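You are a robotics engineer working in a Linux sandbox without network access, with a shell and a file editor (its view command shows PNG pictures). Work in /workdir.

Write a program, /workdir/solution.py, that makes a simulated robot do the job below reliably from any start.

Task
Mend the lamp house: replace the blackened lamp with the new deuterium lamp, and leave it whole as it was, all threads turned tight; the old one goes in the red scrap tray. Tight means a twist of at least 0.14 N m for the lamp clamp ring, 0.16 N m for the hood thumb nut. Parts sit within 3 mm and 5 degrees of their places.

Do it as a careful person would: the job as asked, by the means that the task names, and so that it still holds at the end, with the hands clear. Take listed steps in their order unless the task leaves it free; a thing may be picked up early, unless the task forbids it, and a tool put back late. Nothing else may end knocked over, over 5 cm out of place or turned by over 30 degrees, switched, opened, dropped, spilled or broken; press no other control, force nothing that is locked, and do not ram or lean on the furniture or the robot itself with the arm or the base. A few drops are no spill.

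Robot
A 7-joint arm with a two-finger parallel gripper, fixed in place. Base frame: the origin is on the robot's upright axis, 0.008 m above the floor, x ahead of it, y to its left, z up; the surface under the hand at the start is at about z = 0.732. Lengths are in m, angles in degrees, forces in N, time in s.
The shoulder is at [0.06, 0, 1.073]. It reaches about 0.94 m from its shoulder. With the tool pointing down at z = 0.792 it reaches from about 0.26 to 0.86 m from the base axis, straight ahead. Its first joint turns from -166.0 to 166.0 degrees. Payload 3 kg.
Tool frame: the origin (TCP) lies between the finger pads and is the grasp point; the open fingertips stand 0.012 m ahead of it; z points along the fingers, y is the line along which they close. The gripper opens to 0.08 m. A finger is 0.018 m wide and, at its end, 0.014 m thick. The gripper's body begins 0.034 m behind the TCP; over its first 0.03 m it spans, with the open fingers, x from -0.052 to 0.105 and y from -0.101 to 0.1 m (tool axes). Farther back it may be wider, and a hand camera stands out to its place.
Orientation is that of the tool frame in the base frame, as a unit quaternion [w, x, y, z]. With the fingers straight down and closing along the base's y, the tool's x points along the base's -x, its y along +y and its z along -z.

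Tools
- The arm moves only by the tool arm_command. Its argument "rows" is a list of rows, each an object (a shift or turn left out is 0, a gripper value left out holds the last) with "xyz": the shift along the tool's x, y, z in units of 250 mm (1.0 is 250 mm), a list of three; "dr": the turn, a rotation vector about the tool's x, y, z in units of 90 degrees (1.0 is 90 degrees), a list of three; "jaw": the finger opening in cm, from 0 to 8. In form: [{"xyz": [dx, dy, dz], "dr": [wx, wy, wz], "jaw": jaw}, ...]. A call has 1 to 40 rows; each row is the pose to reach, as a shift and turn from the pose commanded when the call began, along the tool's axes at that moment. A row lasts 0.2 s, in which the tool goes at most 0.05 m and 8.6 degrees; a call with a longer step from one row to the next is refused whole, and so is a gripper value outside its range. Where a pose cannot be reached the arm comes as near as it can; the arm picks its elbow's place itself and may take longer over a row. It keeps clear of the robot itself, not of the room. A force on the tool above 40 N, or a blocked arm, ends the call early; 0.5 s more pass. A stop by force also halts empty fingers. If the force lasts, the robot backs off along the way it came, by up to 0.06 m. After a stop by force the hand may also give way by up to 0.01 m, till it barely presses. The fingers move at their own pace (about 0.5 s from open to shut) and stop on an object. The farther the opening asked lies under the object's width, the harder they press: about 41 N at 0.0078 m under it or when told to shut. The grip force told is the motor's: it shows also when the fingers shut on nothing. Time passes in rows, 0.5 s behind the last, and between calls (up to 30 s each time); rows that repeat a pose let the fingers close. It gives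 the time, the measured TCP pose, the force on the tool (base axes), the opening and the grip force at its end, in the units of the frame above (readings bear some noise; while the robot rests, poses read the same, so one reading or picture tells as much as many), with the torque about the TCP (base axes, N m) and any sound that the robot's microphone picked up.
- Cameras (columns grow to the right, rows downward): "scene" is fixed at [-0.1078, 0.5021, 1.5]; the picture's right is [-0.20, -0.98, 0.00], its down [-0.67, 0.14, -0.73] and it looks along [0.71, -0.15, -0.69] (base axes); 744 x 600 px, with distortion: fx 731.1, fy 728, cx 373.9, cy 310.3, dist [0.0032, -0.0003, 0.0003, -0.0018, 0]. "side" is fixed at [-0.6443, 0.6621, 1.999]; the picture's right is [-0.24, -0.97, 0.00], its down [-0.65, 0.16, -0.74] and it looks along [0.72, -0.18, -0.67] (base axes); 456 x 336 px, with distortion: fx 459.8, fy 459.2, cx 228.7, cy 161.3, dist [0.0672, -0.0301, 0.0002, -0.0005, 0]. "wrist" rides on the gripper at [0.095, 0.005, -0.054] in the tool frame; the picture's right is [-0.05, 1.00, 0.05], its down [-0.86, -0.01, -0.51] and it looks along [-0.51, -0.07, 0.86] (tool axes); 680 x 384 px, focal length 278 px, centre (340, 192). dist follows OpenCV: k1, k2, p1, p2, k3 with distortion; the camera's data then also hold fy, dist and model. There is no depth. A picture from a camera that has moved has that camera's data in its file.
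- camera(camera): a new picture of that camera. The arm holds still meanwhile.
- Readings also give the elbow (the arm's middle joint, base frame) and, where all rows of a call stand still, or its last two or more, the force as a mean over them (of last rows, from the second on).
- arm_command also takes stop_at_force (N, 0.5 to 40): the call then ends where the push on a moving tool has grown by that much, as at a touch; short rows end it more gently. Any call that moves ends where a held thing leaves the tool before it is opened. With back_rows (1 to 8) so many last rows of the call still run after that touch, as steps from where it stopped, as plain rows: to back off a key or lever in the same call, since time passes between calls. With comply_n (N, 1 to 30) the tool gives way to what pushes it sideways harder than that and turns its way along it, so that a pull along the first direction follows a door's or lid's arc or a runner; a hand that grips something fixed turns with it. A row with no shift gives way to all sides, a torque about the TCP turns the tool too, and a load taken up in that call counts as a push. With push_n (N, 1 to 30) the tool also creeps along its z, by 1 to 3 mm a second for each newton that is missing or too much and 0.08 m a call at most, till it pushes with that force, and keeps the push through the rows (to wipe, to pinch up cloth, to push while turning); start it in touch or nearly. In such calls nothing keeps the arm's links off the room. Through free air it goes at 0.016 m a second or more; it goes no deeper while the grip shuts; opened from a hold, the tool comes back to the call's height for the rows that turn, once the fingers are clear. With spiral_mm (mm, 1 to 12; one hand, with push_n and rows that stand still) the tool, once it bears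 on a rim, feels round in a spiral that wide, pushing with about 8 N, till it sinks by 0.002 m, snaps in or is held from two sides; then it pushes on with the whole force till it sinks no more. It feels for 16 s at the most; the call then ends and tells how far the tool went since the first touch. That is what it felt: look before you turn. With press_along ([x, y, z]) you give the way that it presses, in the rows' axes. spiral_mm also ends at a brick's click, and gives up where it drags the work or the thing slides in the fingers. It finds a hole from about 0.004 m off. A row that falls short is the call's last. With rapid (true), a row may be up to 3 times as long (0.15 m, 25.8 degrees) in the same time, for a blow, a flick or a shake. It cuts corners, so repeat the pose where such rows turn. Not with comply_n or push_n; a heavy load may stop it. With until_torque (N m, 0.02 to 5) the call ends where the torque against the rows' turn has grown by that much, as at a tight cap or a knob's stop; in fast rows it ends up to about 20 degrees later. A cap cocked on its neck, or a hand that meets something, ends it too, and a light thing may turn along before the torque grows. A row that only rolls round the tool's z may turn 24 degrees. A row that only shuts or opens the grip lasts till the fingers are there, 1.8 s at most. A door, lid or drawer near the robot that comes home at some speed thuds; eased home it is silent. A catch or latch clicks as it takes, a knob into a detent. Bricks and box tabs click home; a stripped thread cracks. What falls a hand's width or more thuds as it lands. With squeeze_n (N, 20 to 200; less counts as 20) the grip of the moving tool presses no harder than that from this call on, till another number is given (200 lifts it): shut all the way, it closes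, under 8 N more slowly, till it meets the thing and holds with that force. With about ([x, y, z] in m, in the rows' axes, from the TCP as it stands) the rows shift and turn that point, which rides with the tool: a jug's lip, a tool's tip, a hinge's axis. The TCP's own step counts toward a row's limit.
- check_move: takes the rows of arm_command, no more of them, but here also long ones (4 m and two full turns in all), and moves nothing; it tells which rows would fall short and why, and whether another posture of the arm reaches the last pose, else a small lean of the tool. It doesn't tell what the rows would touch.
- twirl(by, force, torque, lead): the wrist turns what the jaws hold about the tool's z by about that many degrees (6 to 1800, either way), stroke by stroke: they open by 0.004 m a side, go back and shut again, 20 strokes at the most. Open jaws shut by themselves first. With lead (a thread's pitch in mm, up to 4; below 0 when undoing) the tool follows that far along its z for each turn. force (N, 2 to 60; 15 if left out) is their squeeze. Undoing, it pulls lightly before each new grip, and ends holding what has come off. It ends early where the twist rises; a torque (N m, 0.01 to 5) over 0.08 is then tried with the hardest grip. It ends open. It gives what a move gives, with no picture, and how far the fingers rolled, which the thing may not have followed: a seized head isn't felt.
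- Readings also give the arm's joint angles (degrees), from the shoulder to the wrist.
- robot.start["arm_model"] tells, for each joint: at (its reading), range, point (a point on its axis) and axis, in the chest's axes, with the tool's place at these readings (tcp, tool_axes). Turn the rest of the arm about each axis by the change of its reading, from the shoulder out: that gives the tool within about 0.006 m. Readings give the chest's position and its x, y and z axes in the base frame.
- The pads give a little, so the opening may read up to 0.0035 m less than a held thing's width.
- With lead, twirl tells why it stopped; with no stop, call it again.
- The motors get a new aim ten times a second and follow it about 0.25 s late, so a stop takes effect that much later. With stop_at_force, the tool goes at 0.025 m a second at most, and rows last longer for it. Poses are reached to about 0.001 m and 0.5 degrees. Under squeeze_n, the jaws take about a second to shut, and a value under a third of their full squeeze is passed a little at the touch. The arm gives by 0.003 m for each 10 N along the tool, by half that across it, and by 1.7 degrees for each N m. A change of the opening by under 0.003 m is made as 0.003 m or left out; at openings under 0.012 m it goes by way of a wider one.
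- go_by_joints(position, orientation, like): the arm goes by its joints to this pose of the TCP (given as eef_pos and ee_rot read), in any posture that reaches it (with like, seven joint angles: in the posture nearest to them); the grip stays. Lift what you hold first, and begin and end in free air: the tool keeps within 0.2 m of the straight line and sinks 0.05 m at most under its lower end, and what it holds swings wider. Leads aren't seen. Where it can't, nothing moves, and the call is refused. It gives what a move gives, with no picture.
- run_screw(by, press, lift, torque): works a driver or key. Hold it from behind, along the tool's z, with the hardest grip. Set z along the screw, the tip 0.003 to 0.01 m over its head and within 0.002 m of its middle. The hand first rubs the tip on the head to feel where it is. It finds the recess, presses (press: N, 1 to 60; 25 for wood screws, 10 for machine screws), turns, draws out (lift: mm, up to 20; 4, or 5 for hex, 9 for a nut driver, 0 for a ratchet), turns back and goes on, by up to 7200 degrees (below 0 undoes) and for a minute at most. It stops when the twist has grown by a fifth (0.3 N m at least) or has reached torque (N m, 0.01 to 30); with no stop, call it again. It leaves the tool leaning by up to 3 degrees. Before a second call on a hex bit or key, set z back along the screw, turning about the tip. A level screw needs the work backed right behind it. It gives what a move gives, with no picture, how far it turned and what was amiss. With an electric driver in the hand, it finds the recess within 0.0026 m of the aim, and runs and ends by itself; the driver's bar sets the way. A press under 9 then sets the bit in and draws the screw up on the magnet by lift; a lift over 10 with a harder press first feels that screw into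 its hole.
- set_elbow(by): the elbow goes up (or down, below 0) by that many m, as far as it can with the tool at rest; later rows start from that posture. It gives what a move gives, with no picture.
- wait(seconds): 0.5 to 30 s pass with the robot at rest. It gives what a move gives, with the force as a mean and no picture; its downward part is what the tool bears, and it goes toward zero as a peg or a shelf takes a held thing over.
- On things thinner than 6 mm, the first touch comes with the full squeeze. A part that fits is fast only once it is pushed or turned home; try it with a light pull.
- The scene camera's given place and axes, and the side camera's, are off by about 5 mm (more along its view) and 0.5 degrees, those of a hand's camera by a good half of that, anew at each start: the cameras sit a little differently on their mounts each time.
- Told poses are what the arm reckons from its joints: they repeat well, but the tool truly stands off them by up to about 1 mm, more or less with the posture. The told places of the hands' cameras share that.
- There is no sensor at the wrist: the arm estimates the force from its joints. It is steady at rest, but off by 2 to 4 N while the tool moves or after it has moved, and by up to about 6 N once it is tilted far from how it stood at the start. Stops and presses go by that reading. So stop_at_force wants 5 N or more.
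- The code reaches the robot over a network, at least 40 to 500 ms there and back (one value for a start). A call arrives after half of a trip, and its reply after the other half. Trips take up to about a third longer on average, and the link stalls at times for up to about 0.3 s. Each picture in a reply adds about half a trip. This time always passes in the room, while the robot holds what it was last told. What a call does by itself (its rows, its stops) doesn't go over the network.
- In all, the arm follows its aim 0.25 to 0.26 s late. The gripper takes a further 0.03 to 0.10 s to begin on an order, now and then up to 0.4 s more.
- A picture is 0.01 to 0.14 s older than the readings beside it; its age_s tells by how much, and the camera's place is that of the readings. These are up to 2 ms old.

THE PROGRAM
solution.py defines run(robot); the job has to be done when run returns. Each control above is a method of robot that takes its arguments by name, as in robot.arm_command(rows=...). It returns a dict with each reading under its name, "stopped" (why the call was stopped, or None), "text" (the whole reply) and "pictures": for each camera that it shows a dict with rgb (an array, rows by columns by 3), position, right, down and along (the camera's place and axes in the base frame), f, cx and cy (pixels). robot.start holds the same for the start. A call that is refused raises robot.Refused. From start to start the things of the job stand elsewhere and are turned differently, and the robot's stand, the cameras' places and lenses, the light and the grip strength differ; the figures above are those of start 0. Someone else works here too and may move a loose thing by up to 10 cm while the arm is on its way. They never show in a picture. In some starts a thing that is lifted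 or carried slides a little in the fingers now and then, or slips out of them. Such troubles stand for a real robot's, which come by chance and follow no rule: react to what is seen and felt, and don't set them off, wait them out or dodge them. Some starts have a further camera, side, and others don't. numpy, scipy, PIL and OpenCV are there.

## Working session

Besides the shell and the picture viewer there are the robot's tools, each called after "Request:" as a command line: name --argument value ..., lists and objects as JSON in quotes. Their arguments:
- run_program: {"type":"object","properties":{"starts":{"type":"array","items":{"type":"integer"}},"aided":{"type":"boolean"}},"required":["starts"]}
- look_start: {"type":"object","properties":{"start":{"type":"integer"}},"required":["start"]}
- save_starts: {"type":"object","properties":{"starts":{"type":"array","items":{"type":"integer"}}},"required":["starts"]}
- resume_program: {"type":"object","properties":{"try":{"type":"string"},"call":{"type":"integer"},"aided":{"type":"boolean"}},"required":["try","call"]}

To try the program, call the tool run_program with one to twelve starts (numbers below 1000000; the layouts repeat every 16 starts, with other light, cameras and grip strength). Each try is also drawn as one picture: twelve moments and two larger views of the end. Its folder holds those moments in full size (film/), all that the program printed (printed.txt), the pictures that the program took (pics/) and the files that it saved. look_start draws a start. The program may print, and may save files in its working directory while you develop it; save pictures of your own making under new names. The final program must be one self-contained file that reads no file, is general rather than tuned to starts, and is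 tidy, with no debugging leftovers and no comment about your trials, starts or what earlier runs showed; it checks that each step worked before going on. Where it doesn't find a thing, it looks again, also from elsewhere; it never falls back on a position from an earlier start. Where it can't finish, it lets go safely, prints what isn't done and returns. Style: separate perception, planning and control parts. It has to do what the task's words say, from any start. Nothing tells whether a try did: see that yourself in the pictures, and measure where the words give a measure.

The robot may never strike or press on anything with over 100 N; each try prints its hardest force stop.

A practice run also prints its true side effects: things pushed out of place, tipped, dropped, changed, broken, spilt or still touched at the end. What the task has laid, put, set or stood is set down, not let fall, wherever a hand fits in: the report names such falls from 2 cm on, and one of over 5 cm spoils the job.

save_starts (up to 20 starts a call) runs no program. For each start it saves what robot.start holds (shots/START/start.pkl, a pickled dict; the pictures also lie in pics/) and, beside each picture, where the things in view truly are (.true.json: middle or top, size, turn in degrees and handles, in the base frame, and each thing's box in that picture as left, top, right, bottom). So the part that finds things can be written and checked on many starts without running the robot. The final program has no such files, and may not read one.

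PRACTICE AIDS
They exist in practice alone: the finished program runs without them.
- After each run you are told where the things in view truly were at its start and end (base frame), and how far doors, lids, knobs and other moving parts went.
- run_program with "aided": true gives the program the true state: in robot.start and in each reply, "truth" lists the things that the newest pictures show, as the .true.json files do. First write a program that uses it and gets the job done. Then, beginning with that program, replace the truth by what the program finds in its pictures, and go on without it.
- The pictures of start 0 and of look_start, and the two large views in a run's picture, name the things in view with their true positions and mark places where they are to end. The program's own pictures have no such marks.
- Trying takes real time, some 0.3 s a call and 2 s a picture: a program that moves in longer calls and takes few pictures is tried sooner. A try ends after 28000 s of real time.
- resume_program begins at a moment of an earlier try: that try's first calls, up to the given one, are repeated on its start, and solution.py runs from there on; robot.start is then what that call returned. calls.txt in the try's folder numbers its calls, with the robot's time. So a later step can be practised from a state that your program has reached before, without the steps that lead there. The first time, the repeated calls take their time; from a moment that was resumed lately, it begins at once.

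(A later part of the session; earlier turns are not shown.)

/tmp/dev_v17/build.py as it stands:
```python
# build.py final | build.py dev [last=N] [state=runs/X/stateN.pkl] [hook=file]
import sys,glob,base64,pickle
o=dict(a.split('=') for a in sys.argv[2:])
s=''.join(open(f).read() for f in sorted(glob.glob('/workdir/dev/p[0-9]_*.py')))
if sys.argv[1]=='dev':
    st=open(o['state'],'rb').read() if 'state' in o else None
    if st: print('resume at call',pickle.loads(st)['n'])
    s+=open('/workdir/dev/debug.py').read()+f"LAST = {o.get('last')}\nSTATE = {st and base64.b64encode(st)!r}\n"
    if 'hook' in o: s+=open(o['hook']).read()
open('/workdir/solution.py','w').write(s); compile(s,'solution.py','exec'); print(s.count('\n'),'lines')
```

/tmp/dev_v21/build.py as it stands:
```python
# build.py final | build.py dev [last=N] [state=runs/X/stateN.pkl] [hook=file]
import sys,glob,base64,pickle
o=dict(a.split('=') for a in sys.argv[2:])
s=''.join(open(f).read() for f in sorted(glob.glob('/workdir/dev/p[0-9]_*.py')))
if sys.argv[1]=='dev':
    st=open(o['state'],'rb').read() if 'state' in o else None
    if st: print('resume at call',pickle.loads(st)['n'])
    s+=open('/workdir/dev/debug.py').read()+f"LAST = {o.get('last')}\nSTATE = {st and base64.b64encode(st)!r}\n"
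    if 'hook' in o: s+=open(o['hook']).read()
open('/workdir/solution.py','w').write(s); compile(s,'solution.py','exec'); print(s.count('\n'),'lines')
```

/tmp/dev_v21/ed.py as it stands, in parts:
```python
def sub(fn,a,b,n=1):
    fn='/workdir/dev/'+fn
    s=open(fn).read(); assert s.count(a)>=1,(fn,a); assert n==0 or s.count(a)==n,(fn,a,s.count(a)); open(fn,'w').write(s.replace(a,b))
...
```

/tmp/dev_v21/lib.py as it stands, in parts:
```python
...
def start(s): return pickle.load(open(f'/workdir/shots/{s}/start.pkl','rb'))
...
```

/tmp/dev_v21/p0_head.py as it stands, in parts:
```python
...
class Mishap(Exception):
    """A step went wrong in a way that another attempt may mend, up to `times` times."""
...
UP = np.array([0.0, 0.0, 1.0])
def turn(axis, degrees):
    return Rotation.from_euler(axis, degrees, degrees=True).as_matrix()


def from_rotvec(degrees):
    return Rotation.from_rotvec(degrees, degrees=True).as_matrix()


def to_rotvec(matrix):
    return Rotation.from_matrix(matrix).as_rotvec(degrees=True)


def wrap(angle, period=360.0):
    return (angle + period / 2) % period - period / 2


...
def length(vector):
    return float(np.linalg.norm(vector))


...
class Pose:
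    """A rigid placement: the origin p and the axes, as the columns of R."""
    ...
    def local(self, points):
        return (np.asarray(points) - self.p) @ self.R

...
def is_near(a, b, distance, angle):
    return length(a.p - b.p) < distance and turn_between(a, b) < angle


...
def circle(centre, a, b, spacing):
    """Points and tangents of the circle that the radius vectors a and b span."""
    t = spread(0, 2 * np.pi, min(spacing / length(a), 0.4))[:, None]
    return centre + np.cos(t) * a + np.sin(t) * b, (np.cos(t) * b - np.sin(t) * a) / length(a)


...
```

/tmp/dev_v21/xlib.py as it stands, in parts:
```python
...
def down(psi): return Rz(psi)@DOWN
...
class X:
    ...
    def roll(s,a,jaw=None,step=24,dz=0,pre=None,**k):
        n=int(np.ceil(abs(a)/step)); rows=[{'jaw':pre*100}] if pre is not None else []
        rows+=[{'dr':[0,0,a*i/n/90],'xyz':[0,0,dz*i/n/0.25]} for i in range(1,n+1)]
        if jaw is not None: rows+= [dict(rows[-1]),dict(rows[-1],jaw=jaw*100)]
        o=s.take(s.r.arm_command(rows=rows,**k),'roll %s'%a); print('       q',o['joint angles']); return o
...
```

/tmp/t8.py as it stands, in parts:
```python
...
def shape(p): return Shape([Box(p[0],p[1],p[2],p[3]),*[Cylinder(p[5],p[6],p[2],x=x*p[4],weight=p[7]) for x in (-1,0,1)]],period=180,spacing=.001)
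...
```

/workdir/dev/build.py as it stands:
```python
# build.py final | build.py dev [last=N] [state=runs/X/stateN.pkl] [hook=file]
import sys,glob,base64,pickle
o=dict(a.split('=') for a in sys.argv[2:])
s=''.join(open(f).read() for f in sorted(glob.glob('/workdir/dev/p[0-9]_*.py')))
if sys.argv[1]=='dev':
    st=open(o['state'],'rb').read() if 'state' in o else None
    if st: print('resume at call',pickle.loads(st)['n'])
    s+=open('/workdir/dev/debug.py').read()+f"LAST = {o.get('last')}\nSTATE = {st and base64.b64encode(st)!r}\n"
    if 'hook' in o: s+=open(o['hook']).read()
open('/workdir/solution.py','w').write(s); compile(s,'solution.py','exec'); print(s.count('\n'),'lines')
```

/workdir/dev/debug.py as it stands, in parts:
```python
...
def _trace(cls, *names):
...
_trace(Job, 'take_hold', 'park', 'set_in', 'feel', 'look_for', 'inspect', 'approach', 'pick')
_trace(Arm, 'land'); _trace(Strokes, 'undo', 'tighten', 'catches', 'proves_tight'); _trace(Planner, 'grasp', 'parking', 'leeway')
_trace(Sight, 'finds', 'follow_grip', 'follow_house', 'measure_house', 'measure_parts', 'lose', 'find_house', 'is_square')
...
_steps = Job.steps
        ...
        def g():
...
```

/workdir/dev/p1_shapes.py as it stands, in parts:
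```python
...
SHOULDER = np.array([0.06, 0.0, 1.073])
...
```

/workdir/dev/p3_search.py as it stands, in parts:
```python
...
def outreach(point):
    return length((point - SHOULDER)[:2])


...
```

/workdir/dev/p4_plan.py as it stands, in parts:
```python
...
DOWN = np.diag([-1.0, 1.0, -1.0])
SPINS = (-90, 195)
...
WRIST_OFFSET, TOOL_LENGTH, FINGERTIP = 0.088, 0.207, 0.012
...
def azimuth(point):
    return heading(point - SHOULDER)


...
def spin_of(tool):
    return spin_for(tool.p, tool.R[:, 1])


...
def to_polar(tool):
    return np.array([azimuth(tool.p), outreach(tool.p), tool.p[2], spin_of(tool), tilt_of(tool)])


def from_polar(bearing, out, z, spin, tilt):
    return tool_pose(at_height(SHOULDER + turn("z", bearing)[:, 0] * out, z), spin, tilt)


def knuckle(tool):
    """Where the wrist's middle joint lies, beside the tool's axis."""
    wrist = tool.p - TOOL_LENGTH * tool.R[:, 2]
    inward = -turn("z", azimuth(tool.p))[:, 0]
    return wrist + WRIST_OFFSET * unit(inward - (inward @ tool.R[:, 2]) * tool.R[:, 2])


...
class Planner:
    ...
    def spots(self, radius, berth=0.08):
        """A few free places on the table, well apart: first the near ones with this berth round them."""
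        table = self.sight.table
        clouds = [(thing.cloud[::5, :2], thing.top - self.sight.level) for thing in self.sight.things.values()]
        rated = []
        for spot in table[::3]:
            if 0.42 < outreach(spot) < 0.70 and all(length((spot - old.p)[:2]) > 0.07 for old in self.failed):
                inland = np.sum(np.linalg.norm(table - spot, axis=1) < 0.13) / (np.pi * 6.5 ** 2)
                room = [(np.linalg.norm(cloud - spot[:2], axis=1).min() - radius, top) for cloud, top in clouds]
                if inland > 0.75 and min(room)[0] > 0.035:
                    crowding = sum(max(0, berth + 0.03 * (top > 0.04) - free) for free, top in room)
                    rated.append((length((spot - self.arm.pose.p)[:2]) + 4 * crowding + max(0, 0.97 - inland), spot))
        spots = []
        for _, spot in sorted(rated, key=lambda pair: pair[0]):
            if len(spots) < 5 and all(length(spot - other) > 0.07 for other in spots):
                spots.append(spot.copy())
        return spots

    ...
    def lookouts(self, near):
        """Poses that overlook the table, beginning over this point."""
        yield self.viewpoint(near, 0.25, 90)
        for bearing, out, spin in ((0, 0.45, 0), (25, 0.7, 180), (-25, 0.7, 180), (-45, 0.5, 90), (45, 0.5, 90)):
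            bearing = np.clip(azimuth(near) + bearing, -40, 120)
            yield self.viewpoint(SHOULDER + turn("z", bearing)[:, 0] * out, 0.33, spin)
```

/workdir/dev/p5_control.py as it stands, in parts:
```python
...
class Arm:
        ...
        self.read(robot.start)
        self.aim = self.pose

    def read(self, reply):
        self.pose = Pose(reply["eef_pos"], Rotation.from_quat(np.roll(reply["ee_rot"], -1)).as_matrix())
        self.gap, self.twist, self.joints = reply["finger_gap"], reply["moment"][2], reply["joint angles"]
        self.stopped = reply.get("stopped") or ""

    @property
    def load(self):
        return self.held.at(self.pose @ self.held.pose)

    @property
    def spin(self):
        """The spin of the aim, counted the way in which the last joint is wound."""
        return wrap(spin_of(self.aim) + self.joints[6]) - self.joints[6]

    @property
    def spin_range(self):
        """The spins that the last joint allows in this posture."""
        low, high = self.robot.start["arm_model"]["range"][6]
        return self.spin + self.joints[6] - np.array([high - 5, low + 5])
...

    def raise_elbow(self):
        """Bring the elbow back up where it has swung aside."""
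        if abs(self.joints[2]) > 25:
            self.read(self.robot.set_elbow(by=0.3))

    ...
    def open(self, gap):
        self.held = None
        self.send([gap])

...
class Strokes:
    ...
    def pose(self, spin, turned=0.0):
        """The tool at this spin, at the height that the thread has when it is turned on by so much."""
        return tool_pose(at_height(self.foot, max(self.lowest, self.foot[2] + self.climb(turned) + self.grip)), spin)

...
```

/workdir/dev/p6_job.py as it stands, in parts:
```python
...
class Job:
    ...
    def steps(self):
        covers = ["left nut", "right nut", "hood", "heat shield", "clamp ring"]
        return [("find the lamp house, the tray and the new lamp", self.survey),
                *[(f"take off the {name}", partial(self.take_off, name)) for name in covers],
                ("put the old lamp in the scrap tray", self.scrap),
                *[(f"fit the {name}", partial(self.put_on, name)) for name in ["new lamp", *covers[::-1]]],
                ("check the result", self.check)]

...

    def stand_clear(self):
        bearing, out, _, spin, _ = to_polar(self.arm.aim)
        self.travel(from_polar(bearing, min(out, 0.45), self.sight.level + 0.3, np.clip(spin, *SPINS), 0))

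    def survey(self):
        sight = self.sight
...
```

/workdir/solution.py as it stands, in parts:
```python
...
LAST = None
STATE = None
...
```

View /tmp/sides.png

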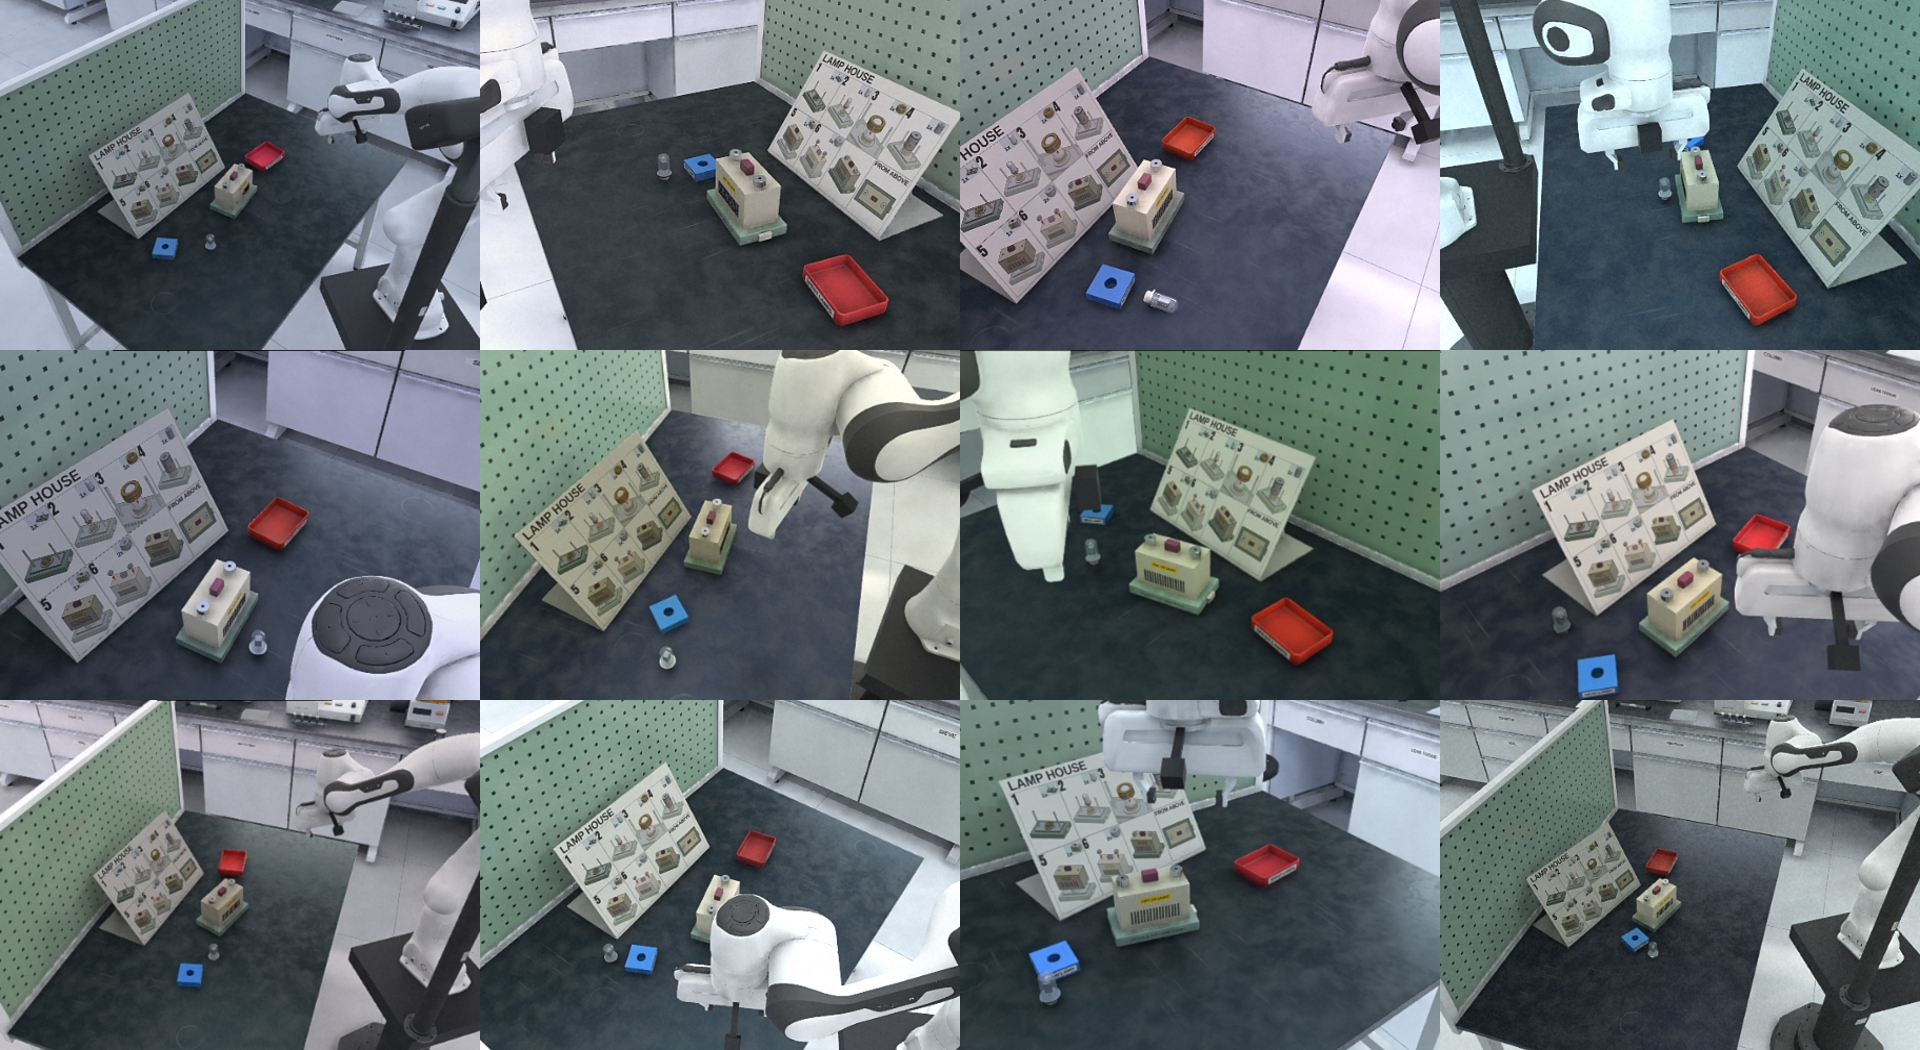

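Request:
look_start --start 131

```text
clock: 0.0
eef_pos: [-0.2106, 0.3519, 1.0179]
ee_rot: [0.002, 0.0, 1.0, 0.0]
wrist_force: [0.0, 0.0, 0.0]
moment: [-0.01, 0.01, 0.0]
finger_gap: 0.0799
grip_force: 0.1
joint angles: [58.0, -34.7, 65.9, 140.1, 36.1, 61.3, 100.0]
elbow: [-0.085, -0.089, 1.352]
chest position: [-0.0, -0.0, 1.073]
chest axes: [[1.0, 0.0, 0.0], [0.0, 1.0, 0.0], [0.0, 0.0, 1.0]]
pictures: runs/027_start131/pics/000_scene.png, runs/027_start131/pics/000_wrist.png, runs/027_start131/pics/000_side.png
```

View /workdir/runs/027_start131/pics/000_side.png

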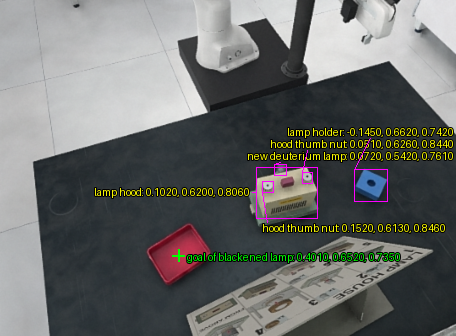

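```bash
cd /workdir && python3 - <<'E'
import pickle,numpy as np
def ray(s,u,v):
    p=pickle.load(open(f'shots/{s}/start.pkl','rb'))['pictures']['side']; H,W=p['rgb'].shape[:2]
    u*=W/480; v*=H/350
    d=np.array(p['along'])+(u-p['cx'])/p['f']*np.array(p['right'])+(v-p['cy'])/p['f']*np.array(p['down'])
    return np.array(p['position']),d
A=[];B=[]
for s,u,v in [(0,420,300),(0,462,185),(8,455,230),(8,405,335),(11,392,285),(11,455,135),(3,76,165),(3,30,10)]:
    o,d=ray(s,u,v); n=np.array([-d[1],d[0]])/np.hypot(*d[:2]); A.append(n);B.append(n@o[:2]); print(s,o.round(2),(o+d*(0.74-o[2])/d[2]).round(3))
x=np.linalg.lstsq(np.array(A),np.array(B),rcond=None)[0]; print(x,np.array(A)@x-B)
E
```

```text
0 [-0.64  0.66  2.  ] [-0.003 -0.047  0.74 ]
0 [-0.64  0.66  2.  ] [ 0.404 -0.45   0.74 ]
8 [-0.7   0.88  1.96] [ 0.135 -0.16   0.74 ]
8 [-0.7   0.88  1.96] [-0.166  0.223  0.74 ]
11 [-0.83  0.94  2.  ] [-0.107  0.211  0.74 ]
11 [-0.83  0.94  2.  ] [ 0.536 -0.47   0.74 ]
3 [0.85 0.39 1.42] [-0.153  0.174  0.74 ]
3 [0.85 0.39 1.42] [-1.749 -0.149  0.74 ]
[-0.14173492  0.18124236] [ 0.05046021  0.03596868 -0.00234667 -0.0073555  -0.04594697 -0.03208723
 -0.00446797  0.00200363]
```

```bash
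cd /workdir && python3 - <<'E'
import json,numpy as np
p=json.load(open('runs/027_start131/pics/000_side.json')); print({k:v for k,v in p.items() if k!='things'})
for u,v in [(294,70),(225,55),(305,0),(310,78),(210,103),(180,40)]:
    d=np.array(p['along'])+(u-p['cx'])/p['f']*np.array(p['right'])+(v-p['cy'])/p['f']*np.array(p['down']); o=np.array(p['position'])
    print(u,v,(o+d*(0.74-o[2])/d[2]).round(3))
E
cat > /tmp/hook1.py <<'E'

def run(robot):
    job = Job(robot); arm = job.arm
    b, out, z, spin, _ = to_polar(arm.aim); spin = arm.spin
    def rows(poses):
        return [{"xyz": list(arm.aim.local(g.p) / 0.25), "dr": list(to_rotvec(arm.aim.R.T @ g.R) / 90)} for g in poses]
    for zz, oo, tt in [(1.2, .44, 0), (1.3, .44, 0), (1.4, .44, 0), (1.47, .40, 0), (1.52, .3, 0), (1.55, .2, 0), (1.5, .15, 0), (1.4, .15, 0), (1.55, .1, 0), (1.4, .25, 0)]:
        P = [from_polar(b, out, (z + zz) / 2, spin, 0), from_polar(b, oo, zz, spin, 0), from_polar(b - 25, oo, zz, spin + 25, tt), from_polar(b - 50, oo, zz, spin + 50, tt), from_polar(b - 60, .45, 1.1, spin + 60, 0)]
        try:
            print(zz, oo, tt, robot.check_move(rows=rows(P))['text'].replace('\n', ' | ')[:600])
        except robot.Refused as e:
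            print(zz, oo, 'REFUSED', e)
E
python3 dev/build.py dev hook=/tmp/hook1.py
```

```text
{'position': [0.393, 1.0043, 1.6223], 'right': [-0.9247, 0.3807, 0.0], 'down': [0.315, 0.7651, -0.5616], 'along': [-0.2138, -0.5193, -0.8274], 'f': 371.3, 'cx': 235.4, 'cy': 162.9, 'fy': 370.6, 'dist': [0.0052, -0.0026, -0.0025, 0.0001, 0], 'model': 'radial', 'age_s': 0.028}
294 70 [-0.17   0.169  0.74 ]
225 55 [0.022 0.005 0.74 ]
305 0 [-0.405 -0.186  0.74 ]
310 78 [-0.202  0.225  0.74 ]
210 103 [0.152 0.203 0.74 ]
180 40 [ 0.145 -0.136  0.74 ]
2126 lines
```

Request:
run_program --starts '[131]' --aided true

```text
start 131: the program ran to its end; ended at 4 s after 10 calls; force stops 0; side effects: none; picture: runs/028_start131/film.png
truly, at the start (base frame, m): new deuterium lamp middle [0.072, 0.542, 0.761], turned 99.0 degrees; lamp hood middle [0.102, 0.62, 0.806], turned -7.0 degrees; hood thumb nut middle [0.051, 0.626, 0.844], turned -7.0 degrees; hood thumb nut middle [0.152, 0.613, 0.846], turned -83.0 degrees; red scrap tray top [0.401, 0.652, 0.735], turned 14.0 degrees; lamp holder middle [-0.145, 0.662, 0.742], turned 36.0 degrees
truly, at the end (base frame, m): new deuterium lamp middle [0.072, 0.542, 0.761], turned 99.0 degrees; lamp hood middle [0.102, 0.62, 0.806], turned -7.0 degrees; hood thumb nut middle [0.051, 0.626, 0.844], turned -7.0 degrees; hood thumb nut middle [0.152, 0.613, 0.846], turned -83.0 degrees; red scrap tray top [0.401, 0.652, 0.735], turned 14.0 degrees; lamp holder middle [-0.145, 0.662, 0.742], turned 36.0 degrees
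1.2 0.44 0 would fall short: row 3, 4, 5 (row 3: the arm would meet the robot's body; short by 0.082 m and 0.0 degrees; another posture of the arm reaches the last pose)
1.3 0.44 0 would fall short: row 2, 3, 4, 5 (row 2: the arm would meet the robot's body; short by 0.075 m and 0.0 degrees; another posture of the arm reaches the last pose)
1.4 0.44 0 would fall short: row 2, 3, 4, 5 (row 2: the arm would meet the robot's body; short by 0.173 m and 0.0 degrees; another posture of the arm reaches the last pose)
1.47 0.4 0 would fall short: row 1, 2, 3, 4, 5 (row 1: the arm would meet the robot's body; short by 0.017 m and 0.0 degrees; another posture of the arm reaches the last pose)
1.52 0.3 0 would fall short: row 1, 2, 3, 4, 5 (row 1: the arm would meet the robot's body; short by 0.042 m and 0.0 degrees; another posture of the arm reaches the last pose)
1.55 0.2 0 would fall short: row 1, 2, 3, 4, 5 (row 1: the arm would meet the robot's body; short by 0.057 m and 0.0 degrees; another posture of the arm reaches the last pose)
1.5 0.15 0 would fall short: row 1, 2, 3, 4, 5 (row 1: the arm would meet the robot's body; short by 0.032 m and 0.0 degrees; another posture of the arm reaches the last pose)
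1.4 0.15 0 would fall short: row 2, 3, 4, 5 (row 2: the arm would meet the robot's body; short by 0.329 m and 0.0 degrees; another posture of the arm reaches the last pose)
1.55 0.1 0 would fall short: row 1, 2, 3, 4, 5 (row 1: the arm would meet the robot's body; short by 0.057 m and 0.0 degrees; another posture of the arm reaches the last pose)
1.4 0.25 0 would fall short: row 2, 3, 4, 5 (row 2: the arm would meet the robot's body; short by 0.254 m and 0.0 degrees; another posture of the arm reaches the last pose)
```

Request:
save_starts --starts '[300,301,302,303,304,305,306,307,308,309,310,311,312,313,314,315,316,317,318,319]'

```text
shots/300: start.pkl, pics/000_scene.true.json, pics/000_wrist.true.json, pics/000_side.true.json
shots/301: start.pkl, pics/000_scene.true.json, pics/000_wrist.true.json, pics/000_side.true.json
shots/302: start.pkl, pics/000_scene.true.json, pics/000_wrist.true.json, pics/000_side.true.json
shots/303: start.pkl, pics/000_scene.true.json, pics/000_wrist.true.json, pics/000_side.true.json
shots/304: start.pkl, pics/000_scene.true.json, pics/000_wrist.true.json, pics/000_side.true.json
shots/305: start.pkl, pics/000_scene.true.json, pics/000_wrist.true.json, pics/000_side.true.json
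shots/306: start.pkl, pics/000_scene.true.json, pics/000_wrist.true.json, pics/000_side.true.json
shots/307: start.pkl, pics/000_scene.true.json, pics/000_wrist.true.json, pics/000_side.true.json
shots/308: start.pkl, pics/000_scene.true.json, pics/000_wrist.true.json, pics/000_side.true.json
shots/309: start.pkl, pics/000_scene.true.json, pics/000_wrist.true.json, pics/000_side.true.json
shots/310: start.pkl, pics/000_scene.true.json, pics/000_wrist.true.json, pics/000_side.true.json
shots/311: start.pkl, pics/000_scene.true.json, pics/000_wrist.true.json, pics/000_side.true.json
shots/312: start.pkl, pics/000_scene.true.json, pics/000_wrist.true.json, pics/000_side.true.json
shots/313: start.pkl, pics/000_scene.true.json, pics/000_wrist.true.json, pics/000_side.true.json
shots/314: start.pkl, pics/000_scene.true.json, pics/000_wrist.true.json, pics/000_side.true.json
shots/315: start.pkl, pics/000_scene.true.json, pics/000_wrist.true.json, pics/000_side.true.json
shots/316: start.pkl, pics/000_scene.true.json, pics/000_wrist.true.json, pics/000_side.true.json
shots/317: start.pkl, pics/000_scene.true.json, pics/000_wrist.true.json, pics/000_side.true.json
shots/318: start.pkl, pics/000_scene.true.json, pics/000_wrist.true.json, pics/000_side.true.json
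shots/319: start.pkl, pics/000_scene.true.json, pics/000_wrist.true.json, pics/000_side.true.json
```

Request:
save_starts --starts '[323,339,355,371,387,403,419,435,451,467,483,499,515,531,547,563,579,595,611,131]'

```text
shots/323: start.pkl, pics/000_scene.true.json, pics/000_wrist.true.json, pics/000_side.true.json
shots/339: start.pkl, pics/000_scene.true.json, pics/000_wrist.true.json, pics/000_side.true.json
shots/355: start.pkl, pics/000_scene.true.json, pics/000_wrist.true.json, pics/000_side.true.json
shots/371: start.pkl, pics/000_scene.true.json, pics/000_wrist.true.json, pics/000_side.true.json
shots/387: start.pkl, pics/000_scene.true.json, pics/000_wrist.true.json, pics/000_side.true.json
shots/403: start.pkl, pics/000_scene.true.json, pics/000_wrist.true.json, pics/000_side.true.json
shots/419: start.pkl, pics/000_scene.true.json, pics/000_wrist.true.json, pics/000_side.true.json
shots/435: start.pkl, pics/000_scene.true.json, pics/000_wrist.true.json, pics/000_side.true.json
shots/451: start.pkl, pics/000_scene.true.json, pics/000_wrist.true.json, pics/000_side.true.json
shots/467: start.pkl, pics/000_scene.true.json, pics/000_wrist.true.json, pics/000_side.true.json
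shots/483: start.pkl, pics/000_scene.true.json, pics/000_wrist.true.json, pics/000_side.true.json
shots/499: start.pkl, pics/000_scene.true.json, pics/000_wrist.true.json, pics/000_side.true.json
shots/515: start.pkl, pics/000_scene.true.json, pics/000_wrist.true.json, pics/000_side.true.json
shots/531: start.pkl, pics/000_scene.true.json, pics/000_wrist.true.json, pics/000_side.true.json
shots/547: start.pkl, pics/000_scene.true.json, pics/000_wrist.true.json, pics/000_side.true.json
shots/563: start.pkl, pics/000_scene.true.json, pics/000_wrist.true.json, pics/000_side.true.json
shots/579: start.pkl, pics/000_scene.true.json, pics/000_wrist.true.json, pics/000_side.true.json
shots/595: start.pkl, pics/000_scene.true.json, pics/000_wrist.true.json, pics/000_side.true.json
shots/611: start.pkl, pics/000_scene.true.json, pics/000_wrist.true.json, pics/000_side.true.json
shots/131: start.pkl, pics/000_scene.true.json, pics/000_wrist.true.json, pics/000_side.true.json
```

```bash
cd /workdir && python3 - <<'E'
import pickle,glob,json,numpy as np
R=[]
for f in sorted(glob.glob('shots/*/start.pkl'),key=lambda s:int(s.split('/')[1])):
    d=pickle.load(open(f,'rb')); p=np.array(d['eef_pos']); s=int(f.split('/')[1])
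    b=np.degrees(np.arctan2(p[1],p[0]-.06)); R.append(b)
    if b>80 or b<-10 or abs(d['joint angles'][2])>15: print(s,s%16,round(b),round(np.hypot(p[1],p[0]-.06),2),p[2],np.round(d['joint angles']))
print(len(R),np.sort(R).round())
E
```

```text
4 4 95 0.51 1.0458 [ 60.  -6.  35. 128.   4.  57.  92.]
9 9 102 0.49 1.0991 [ 54. -16.  45. 127.  12.  65.  92.]
21 5 -24 0.43 1.1187 [-17. -23.  -7. 135.  -3.  67. -22.]
28 12 97 0.52 1.1332 [ 28. -19.  63. 118.  18.  72.  84.]
29 13 86 0.53 1.1046 [ 78.  -5.   7. 119.   1.  66.  85.]
30 14 82 0.45 1.1116 [ 77. -19.   5. 133.   2.  66.  81.]
131 3 128 0.44 1.0179 [ 58. -35.  66. 140.  36.  61. 100.]
301 13 92 0.56 1.0157 [ 92.   5.  -0. 121.   0.  54.  92.]
307 3 105 0.51 1.0973 [ 53. -11.  49. 122.   9.  65.  98.]
313 9 101 0.42 1.0732 [ 59. -29.  38. 141.  19.  64.  85.]
315 11 82 0.43 1.069 [ 76. -21.   6. 141.   2.  60.  80.]
317 13 83 0.43 1.0497 [ 75. -19.   8. 142.   3.  57.  81.]
323 3 117 0.42 1.1162 [ 54. -43.  52. 135.  33.  77.  89.]
355 3 122 0.44 1.0666 [ 53. -41.  61. 137.  37.  71.  93.]
371 3 86 0.46 1.0275 [ 68. -13.  18. 139.   5.  53.  82.]
387 3 122 0.41 1.1155 [ 58. -46.  52. 136.  35.  79.  91.]
403 3 125 0.44 1.0513 [ 55. -39.  62. 138.  37.  68.  95.]
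419 3 110 0.52 1.0688 [ 63.  -6.  46. 124.   5.  60. 107.]
435 3 84 0.41 1.0718 [ 75. -25.   8. 144.   4.  61.  80.]
451 3 100 0.51 1.0551 [ 24. -19.  72. 127.  21.  61.  84.]
483 3 126 0.44 1.0867 [ 55. -43.  60. 134.  38.  75.  95.]
499 3 98 0.53 1.0088 [ 97.   1.   1. 127.   0.  52.  98.]
547 3 106 0.42 1.0255 [ 74. -21.  31. 145.  13.  54.  96.]
563 3 116 0.58 1.0506 [128.   7. -12. 114.   2.  60. 115.]
611 3 97 0.41 1.1039 [ 57. -31.  35. 138.  19.  69.  82.]
5007 15 110 0.46 1.0816 [ 80. -17.  28. 133.   9.  62. 103.]
76 [-24.  -2.  -1.   0.   9.  10.  14.  14.  15.  15.  18.  19.  19.  21.
  21.  23.  24.  24.  25.  27.  27.  29.  32.  33.  33.  37.  38.  41.
  42.  43.  45.  45.  48.  49.  50.  50.  52.  54.  55.  56.  59.  63.
  64.  65.  67.  68.  69.  69.  71.  76.  78.  82.  82.  83.  84.  86.
  86.  92.  95.  97.  97.  98. 100. 101. 102. 105. 106. 110. 110. 116.
 117. 122. 122. 125. 126. 128.]
```

```bash
cd /workdir && python3 - <<'E'
import glob,pickle,numpy as np,cv2
from PIL import Image
out=[]
for f in sorted(glob.glob('shots/*/start.pkl'),key=lambda s:int(s.split('/')[1])):
    d=pickle.load(open(f,'rb')); s=int(f.split('/')[1]); q=np.array(d['eef_pos']); b=np.degrees(np.arctan2(q[1],q[0]-.06))
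    for c in ('side','scene','wrist'):
        p=d['pictures'].get(c)
        if p is None: continue
        H,W=p['rgb'].shape[:2]
        def pr(x):
            x=np.array(x)-p['position']; z=x@p['along']
            return (p['cx']+p['f']*(x@p['right'])/z,p['cy']+p['f']*(x@p['down'])/z) if z>0 else (-1,-1)
        vis=[z for z in np.arange(.7,1.9,.1) if 0<pr((-.168,.17,z))[0]<W and 0<pr((-.168,.17,z))[1]<H]
        if vis and max(vis)>1.15:
            im=np.ascontiguousarray(p['rgb']).copy()
            for z in vis: u,v=map(int,pr((-.168,.17,z))); cv2.circle(im,(u,v),2,(255,0,0),-1); cv2.putText(im,f'{z:.1f}',(u+4,v),0,.35,(255,0,0))
            cv2.putText(im,f'{s} b={b:.0f}',(5,20),0,.7,(255,255,0),2)
            out.append((max(vis)+(b>100),s,c,im))
out.sort(key=lambda t:-t[0]); print([(round(t[0],1),t[1],t[2]) for t in out])
W,H=480,350
m=Image.new('RGB',(3*W,2*H))
for i,t in enumerate(out[:6]): m.paste(Image.fromarray(t[3]).resize((W,H)),(i%3*W,i//3*H))
m.save('/tmp/sides.png')
E
```

```text
[(np.float64(2.3), 387, 'scene'), (np.float64(2.3), 563, 'side'), (np.float64(2.2), 483, 'scene'), (np.float64(1.7), 515, 'side'), (np.float64(1.5), 0, 'side'), (np.float64(1.5), 3, 'scene'), (np.float64(1.5), 531, 'scene'), (np.float64(1.4), 30, 'side'), (np.float64(1.4), 467, 'scene'), (np.float64(1.3), 11, 'side'), (np.float64(1.3), 22, 'side'), (np.float64(1.2), 8, 'side'), (np.float64(1.2), 310, 'side'), (np.float64(1.2), 467, 'side'), (np.float64(1.2), 579, 'scene'), (np.float64(1.2), 1002, 'side')]
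```

View /tmp/sides.png

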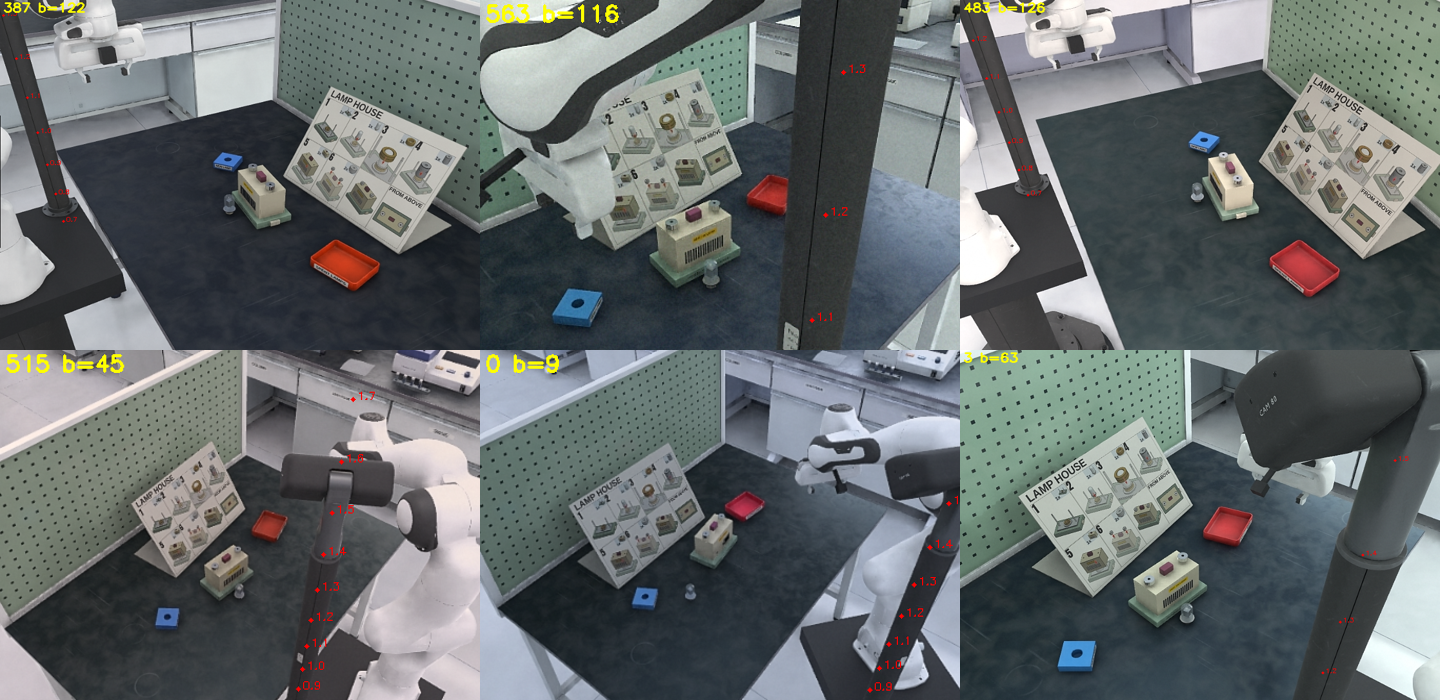

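```bash
cd /workdir && python3 - <<'E'
import pickle,numpy as np
from scipy.spatial.transform import Rotation as Ro
def fk(m,q):
    R=np.eye(3);t=np.zeros(3);P=[];A=[]
    for p,a,q0,qi in zip(m['point'],m['axis'],m['at'],q):
        p=np.array(p);a=np.array(a); P.append(R@p+t);A.append(R@a)
        r=Ro.from_rotvec(a*np.radians(qi-q0)).as_matrix(); t=t+R@(p-r@p); R=R@r
    return np.array(P)+(0,0,1.073),np.array(A),R@m['tcp']+t+(0,0,1.073)
pole=np.array([-.17,.17])
def show(n,m,q):
    P,A,T=fk(m,q); k=P[4]; d=A[4]; h=d[:2]/np.hypot(*d[:2]); rel=pole-k[:2]
    print(n,'elbow',P[3].round(3),'knuckle',k.round(3),'axis',d.round(2),'j6',A[5].round(2),'pole left of forearm by',round(h[0]*rel[1]-h[1]*rel[0],3),'back',round(-(rel@h)/np.hypot(*d[:2]),3))
for s in (131,483,403,387,355,323,563,5007,9,451):
    d=pickle.load(open(f'shots/{s}/start.pkl','rb')); show(s,d['arm_model'],d['joint angles'])
show('stall',d['arm_model'],[-2.7, -72.8, 75.9, 114.6, 68.4, 94.8, 8.3])
show('end',d['arm_model'],[2,-96,64,132,76,114,-2])
E
```

```text
131 elbow [-0.084 -0.089  1.352] knuckle [-0.196  0.265  1.225] axis [-0.15  0.86 -0.48] j6 [-0.98 -0.17 -0.  ] pole left of forearm by -0.009 back 0.112
483 elbow [-0.107 -0.111  1.331] knuckle [-0.192  0.271  1.293] axis [-0.09  0.96 -0.26] j6 [-1.   -0.09  0.  ] pole left of forearm by -0.013 back 0.106
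403 elbow [-0.098 -0.098  1.342] knuckle [-0.182  0.276  1.258] axis [-0.08  0.92 -0.38] j6 [-1.   -0.09  0.  ] pole left of forearm by -0.002 back 0.115
387 elbow [-0.099 -0.128  1.328] knuckle [-0.154  0.26   1.323] axis [-0.02  0.98 -0.19] j6 [-1.   -0.02  0.  ] pole left of forearm by 0.018 back 0.092
355 elbow [-0.102 -0.098  1.339] knuckle [-0.172  0.283  1.273] axis [-0.05  0.94 -0.33] j6 [-1.   -0.05 -0.  ] pole left of forearm by 0.004 back 0.12
323 elbow [-0.096 -0.105  1.34 ] knuckle [-0.135  0.286  1.323] axis [ 0.02  0.98 -0.22] j6 [-1.    0.02 -0.  ] pole left of forearm by 0.033 back 0.119
563 elbow [0.002 0.102 1.378] knuckle [-0.161  0.439  1.257] axis [-0.37  0.78 -0.5 ] j6 [-0.9  -0.43 -0.  ] pole left of forearm by 0.124 back 0.276
5007 elbow [ 0.017 -0.015  1.396] knuckle [-0.08   0.35   1.288] axis [-0.2   0.86 -0.47] j6 [-0.97 -0.23  0.  ] pole left of forearm by 0.128 back 0.175
9 elbow [-0.006  0.009  1.393] knuckle [-0.037  0.391  1.307] axis [-0.03  0.91 -0.42] j6 [-1.   -0.03  0.  ] pole left of forearm by 0.141 back 0.238
451 elbow [-0.045  0.038  1.38 ] knuckle [-0.038  0.413  1.262] axis [ 0.09  0.87 -0.48] j6 [-1.   0.1 -0. ] pole left of forearm by 0.107 back 0.291
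stall elbow [-0.232  0.094  1.186] knuckle [-0.106  0.46   1.25 ] axis [0.5  0.86 0.09] j6 [-0.86  0.51 -0.  ] pole left of forearm by -0.091 back 0.284
end elbow [-0.26   0.063  1.076] knuckle [-0.092  0.375  1.245] axis [0.61 0.69 0.39] j6 [-0.75  0.66 -0.01] pole left of forearm by -0.077 back 0.223
```

```bash
cd /workdir && sed -n 78,110p dev/debug.py | cut -c1-260; grep -n "arm\.spin\b\|self\.spin\b\|FOREARM_CRANK\|^SHOULDER" dev/p[0-9]_*.py; sed -n 1,60p dev/p0_head.py
```

```text
_steps = Job.steps
def _steps2(self):
    S = self.sight; first = 0
    if STATE:
        d = pickle.loads(base64.b64decode(STATE)); first = d['i']; _L['n'] = d['n']
        S.mounts = {k: np.array(v) for k, v in d['mounts'].items()}; S.level = d['level']; S.table = np.array(d['table']); self.arm.aim = Pose(*d['aim'])
        for t in d['things']: S.note(_unpack(t))
    else: _L['n'] = 0
    seen = set()
    def wrap_step(i, text, fn):
        def g():
            _log('STEP', i, text)
            if i not in seen:
                seen.add(i); print(f"{i}@{_L['n']}/{_L['clock']:.0f}s", end=' ')
                pickle.dump(dict(i=i, n=_L['n'], mounts={k: v.tolist() for k, v in S.mounts.items()}, level=float(S.level), table=np.round(S.table, 5).tolist(), aim=(self.arm.aim.p.tolist(), self.arm.aim.R.tolist()), things=[_pack(t) for t in S.things.values()
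                if i == 1: _log('mount', _f(S.mounts['wrist'][:3] * 1e3), _f(S.mounts['wrist'][3:], 2), S.level, S.things['base'].scale, *map(_d, S.things.values()))
                HOOK(self, i)
            try: fn()
            except Exception as e:
                if not isinstance(e, Mishap): print(traceback.format_exc()[-700:]); _log(traceback.format_exc())
                raise
        return text, g
    return [wrap_step(i, *s) for i, s in enumerate(_steps(self))][first:LAST]
Job.steps = _steps2
def HOOK(job, i): pass
dev/p1_shapes.py:65:SHOULDER = np.array([0.06, 0.0, 1.073])
dev/p4_plan.py:7:UPPER_ARM, FOREARM, FOREARM_CRANK = 0.3266, 0.3928, 12.1
dev/p4_plan.py:65:    pitch = heading((outreach(joint), SHOULDER[2] - joint[2])) + opening + FOREARM_CRANK
dev/p4_plan.py:178:        start[3] = self.arm.spin
dev/p5_control.py:43:        return self.spin + self.joints[6] - np.array([high - 5, low + 5])
"""Replace the blackened lamp of the lamp house with the new one.

The house is taken apart (thumb nuts, hood, heat shield, clamp ring), the lamps
are changed, and it is put together again in the order of its leaflet.

  perception  fits edge models of the parts to the pictures
  planning    chooses grasps, parking places and paths that are clear
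  control     turns poses into rows for the arm, and works the threads
  job         the steps, each of them checked before the next

Lengths are in m and angles in degrees.
"""
import copy
import itertools
from collections import Counter, namedtuple
from functools import cached_property, lru_cache, partial

import cv2
import numpy as np
from scipy.spatial.transform import Rotation


class Mishap(Exception):
    """A step went wrong in a way that another attempt may mend, up to `times` times."""

    times = 4


class Slip(Mishap):
    """The part that was held has left the fingers."""

    times = 15

    def __init__(self, part):
        super().__init__(f"the {part.name} slipped out of the fingers")
        self.part = part


class Moved(Mishap):
    """The lamp house has to be found anew."""


# =============================================================================
# Geometry
# =============================================================================

UP = np.array([0.0, 0.0, 1.0])


def turn(axis, degrees):
    return Rotation.from_euler(axis, degrees, degrees=True).as_matrix()


def from_rotvec(degrees):
    return Rotation.from_rotvec(degrees, degrees=True).as_matrix()


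def to_rotvec(matrix):
    return Rotation.from_matrix(matrix).as_rotvec(degrees=True)
```

```bash
cd /workdir && python3 - <<'E'
exec(open('/workdir/dev/ed.py').read())
sub('p4_plan.py','''UPPER_ARM, FOREARM, FOREARM_CRANK = 0.3266, 0.3928, 12.1
''','''BEARINGS, BEFORE_MAST, BEHIND_MAST = (-40, 110), 85, 165
READY, FOLDED = (-27, 138), (-82, 127)
UPPER_ARM, UPPER_ARM_CRANK, FOREARM, FOREARM_CRANK = 0.3266, 14.6, 0.3928, 12.1
''')
sub('p4_plan.py','''def knuckle(tool):
''','''def posture(bearing, shoulder, elbow):
    """The joint angles and the tool pose with the arm bent like this in an upright plane, and the tool down."""
    joint = UPPER_ARM * turn("y", shoulder + UPPER_ARM_CRANK) + FOREARM * turn("y", shoulder + elbow - FOREARM_CRANK)
    tool = Pose(SHOULDER, turn("z", bearing)) @ Pose(joint @ UP + (WRIST_OFFSET, 0, -TOOL_LENGTH), DOWN)
    return [bearing, shoulder, 0, elbow, 0, 180 - shoulder - elbow, 0], tool


def knuckle(tool):
''')
sub('p4_plan.py','''        start[3] = self.arm.spin
''','')
sub('p4_plan.py','''np.clip(azimuth(near) + bearing, -40, 120)''','''np.clip(azimuth(near) + bearing, *BEARINGS)''')
sub('p4_plan.py','''            if 0.42 < outreach(spot) < 0.70 and all(length((spot - old.p)[:2]) > 0.07 for old in self.failed):
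''','''            handy = 0.42 < outreach(spot) < 0.70 and BEARINGS[0] < azimuth(spot) < BEARINGS[1]
            if handy and all(length((spot - old.p)[:2]) > 0.07 for old in self.failed):
''')
sub('p5_control.py','''    @property
    def spin(self):
        """The spin of the aim, counted the way in which the last joint is wound."""
        return wrap(spin_of(self.aim) + self.joints[6]) - self.joints[6]

''','')
sub('p5_control.py','return self.spin + self.joints[6]','return spin_of(self.aim) + self.joints[6]')
sub('p5_control.py','''    def raise_elbow(self):
''','''    def take_posture(self, joints, tool):
        """Go there by the joints; whether the arm found a way."""
        orientation = np.roll(Rotation.from_matrix(tool.R).as_quat(), 1)
        try:
            self.read(self.robot.go_by_joints(position=list(tool.p), orientation=list(orientation), like=joints))
        except self.robot.Refused:
            return False
        self.aim = self.pose
        return is_near(self.pose, tool, 0.01, 3)

    def raise_elbow(self):
''')
sub('p6_job.py','''        return [("find the lamp house, the tray and the new lamp", self.survey),
''','''        return [("bring the arm to the table", self.get_ready),
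                ("find the lamp house, the tray and the new lamp", self.survey),
''')
sub('p6_job.py','''    def stand_clear(self):
''','''    def get_ready(self):
        """Get away from the camera mast on the robot's stand. From behind it, the arm has to pass it folded."""
        arm, ready = self.arm, posture(BEFORE_MAST, *READY)
        if azimuth(arm.pose.p) % 360 > BEFORE_MAST and not arm.take_posture(*ready):
            detour = posture(BEHIND_MAST, *READY), posture(BEHIND_MAST, *FOLDED), posture(BEFORE_MAST, *FOLDED), ready
            if not all(arm.take_posture(*station) for station in detour):
                raise Mishap("the arm finds no way past the mast")

    def stand_clear(self):
'''.replace(' % 360',''))
sub('p6_job.py','np.clip(spin, *SPINS), 0))\n\n    def survey','spin, 0))\n\n    def survey')
sub('debug.py',"enumerate(_steps(self))][first:LAST]","enumerate(_steps(self), -1)][first + 1 if STATE else 0:LAST and LAST + 1]")
sub('debug.py',"_trace(Arm, 'land');","_trace(Arm, 'land', 'take_posture');")
E
awk 'length>120' dev/p[0-9]_*.py; python3 dev/build.py dev last=1
```

```text
2137 lines
```

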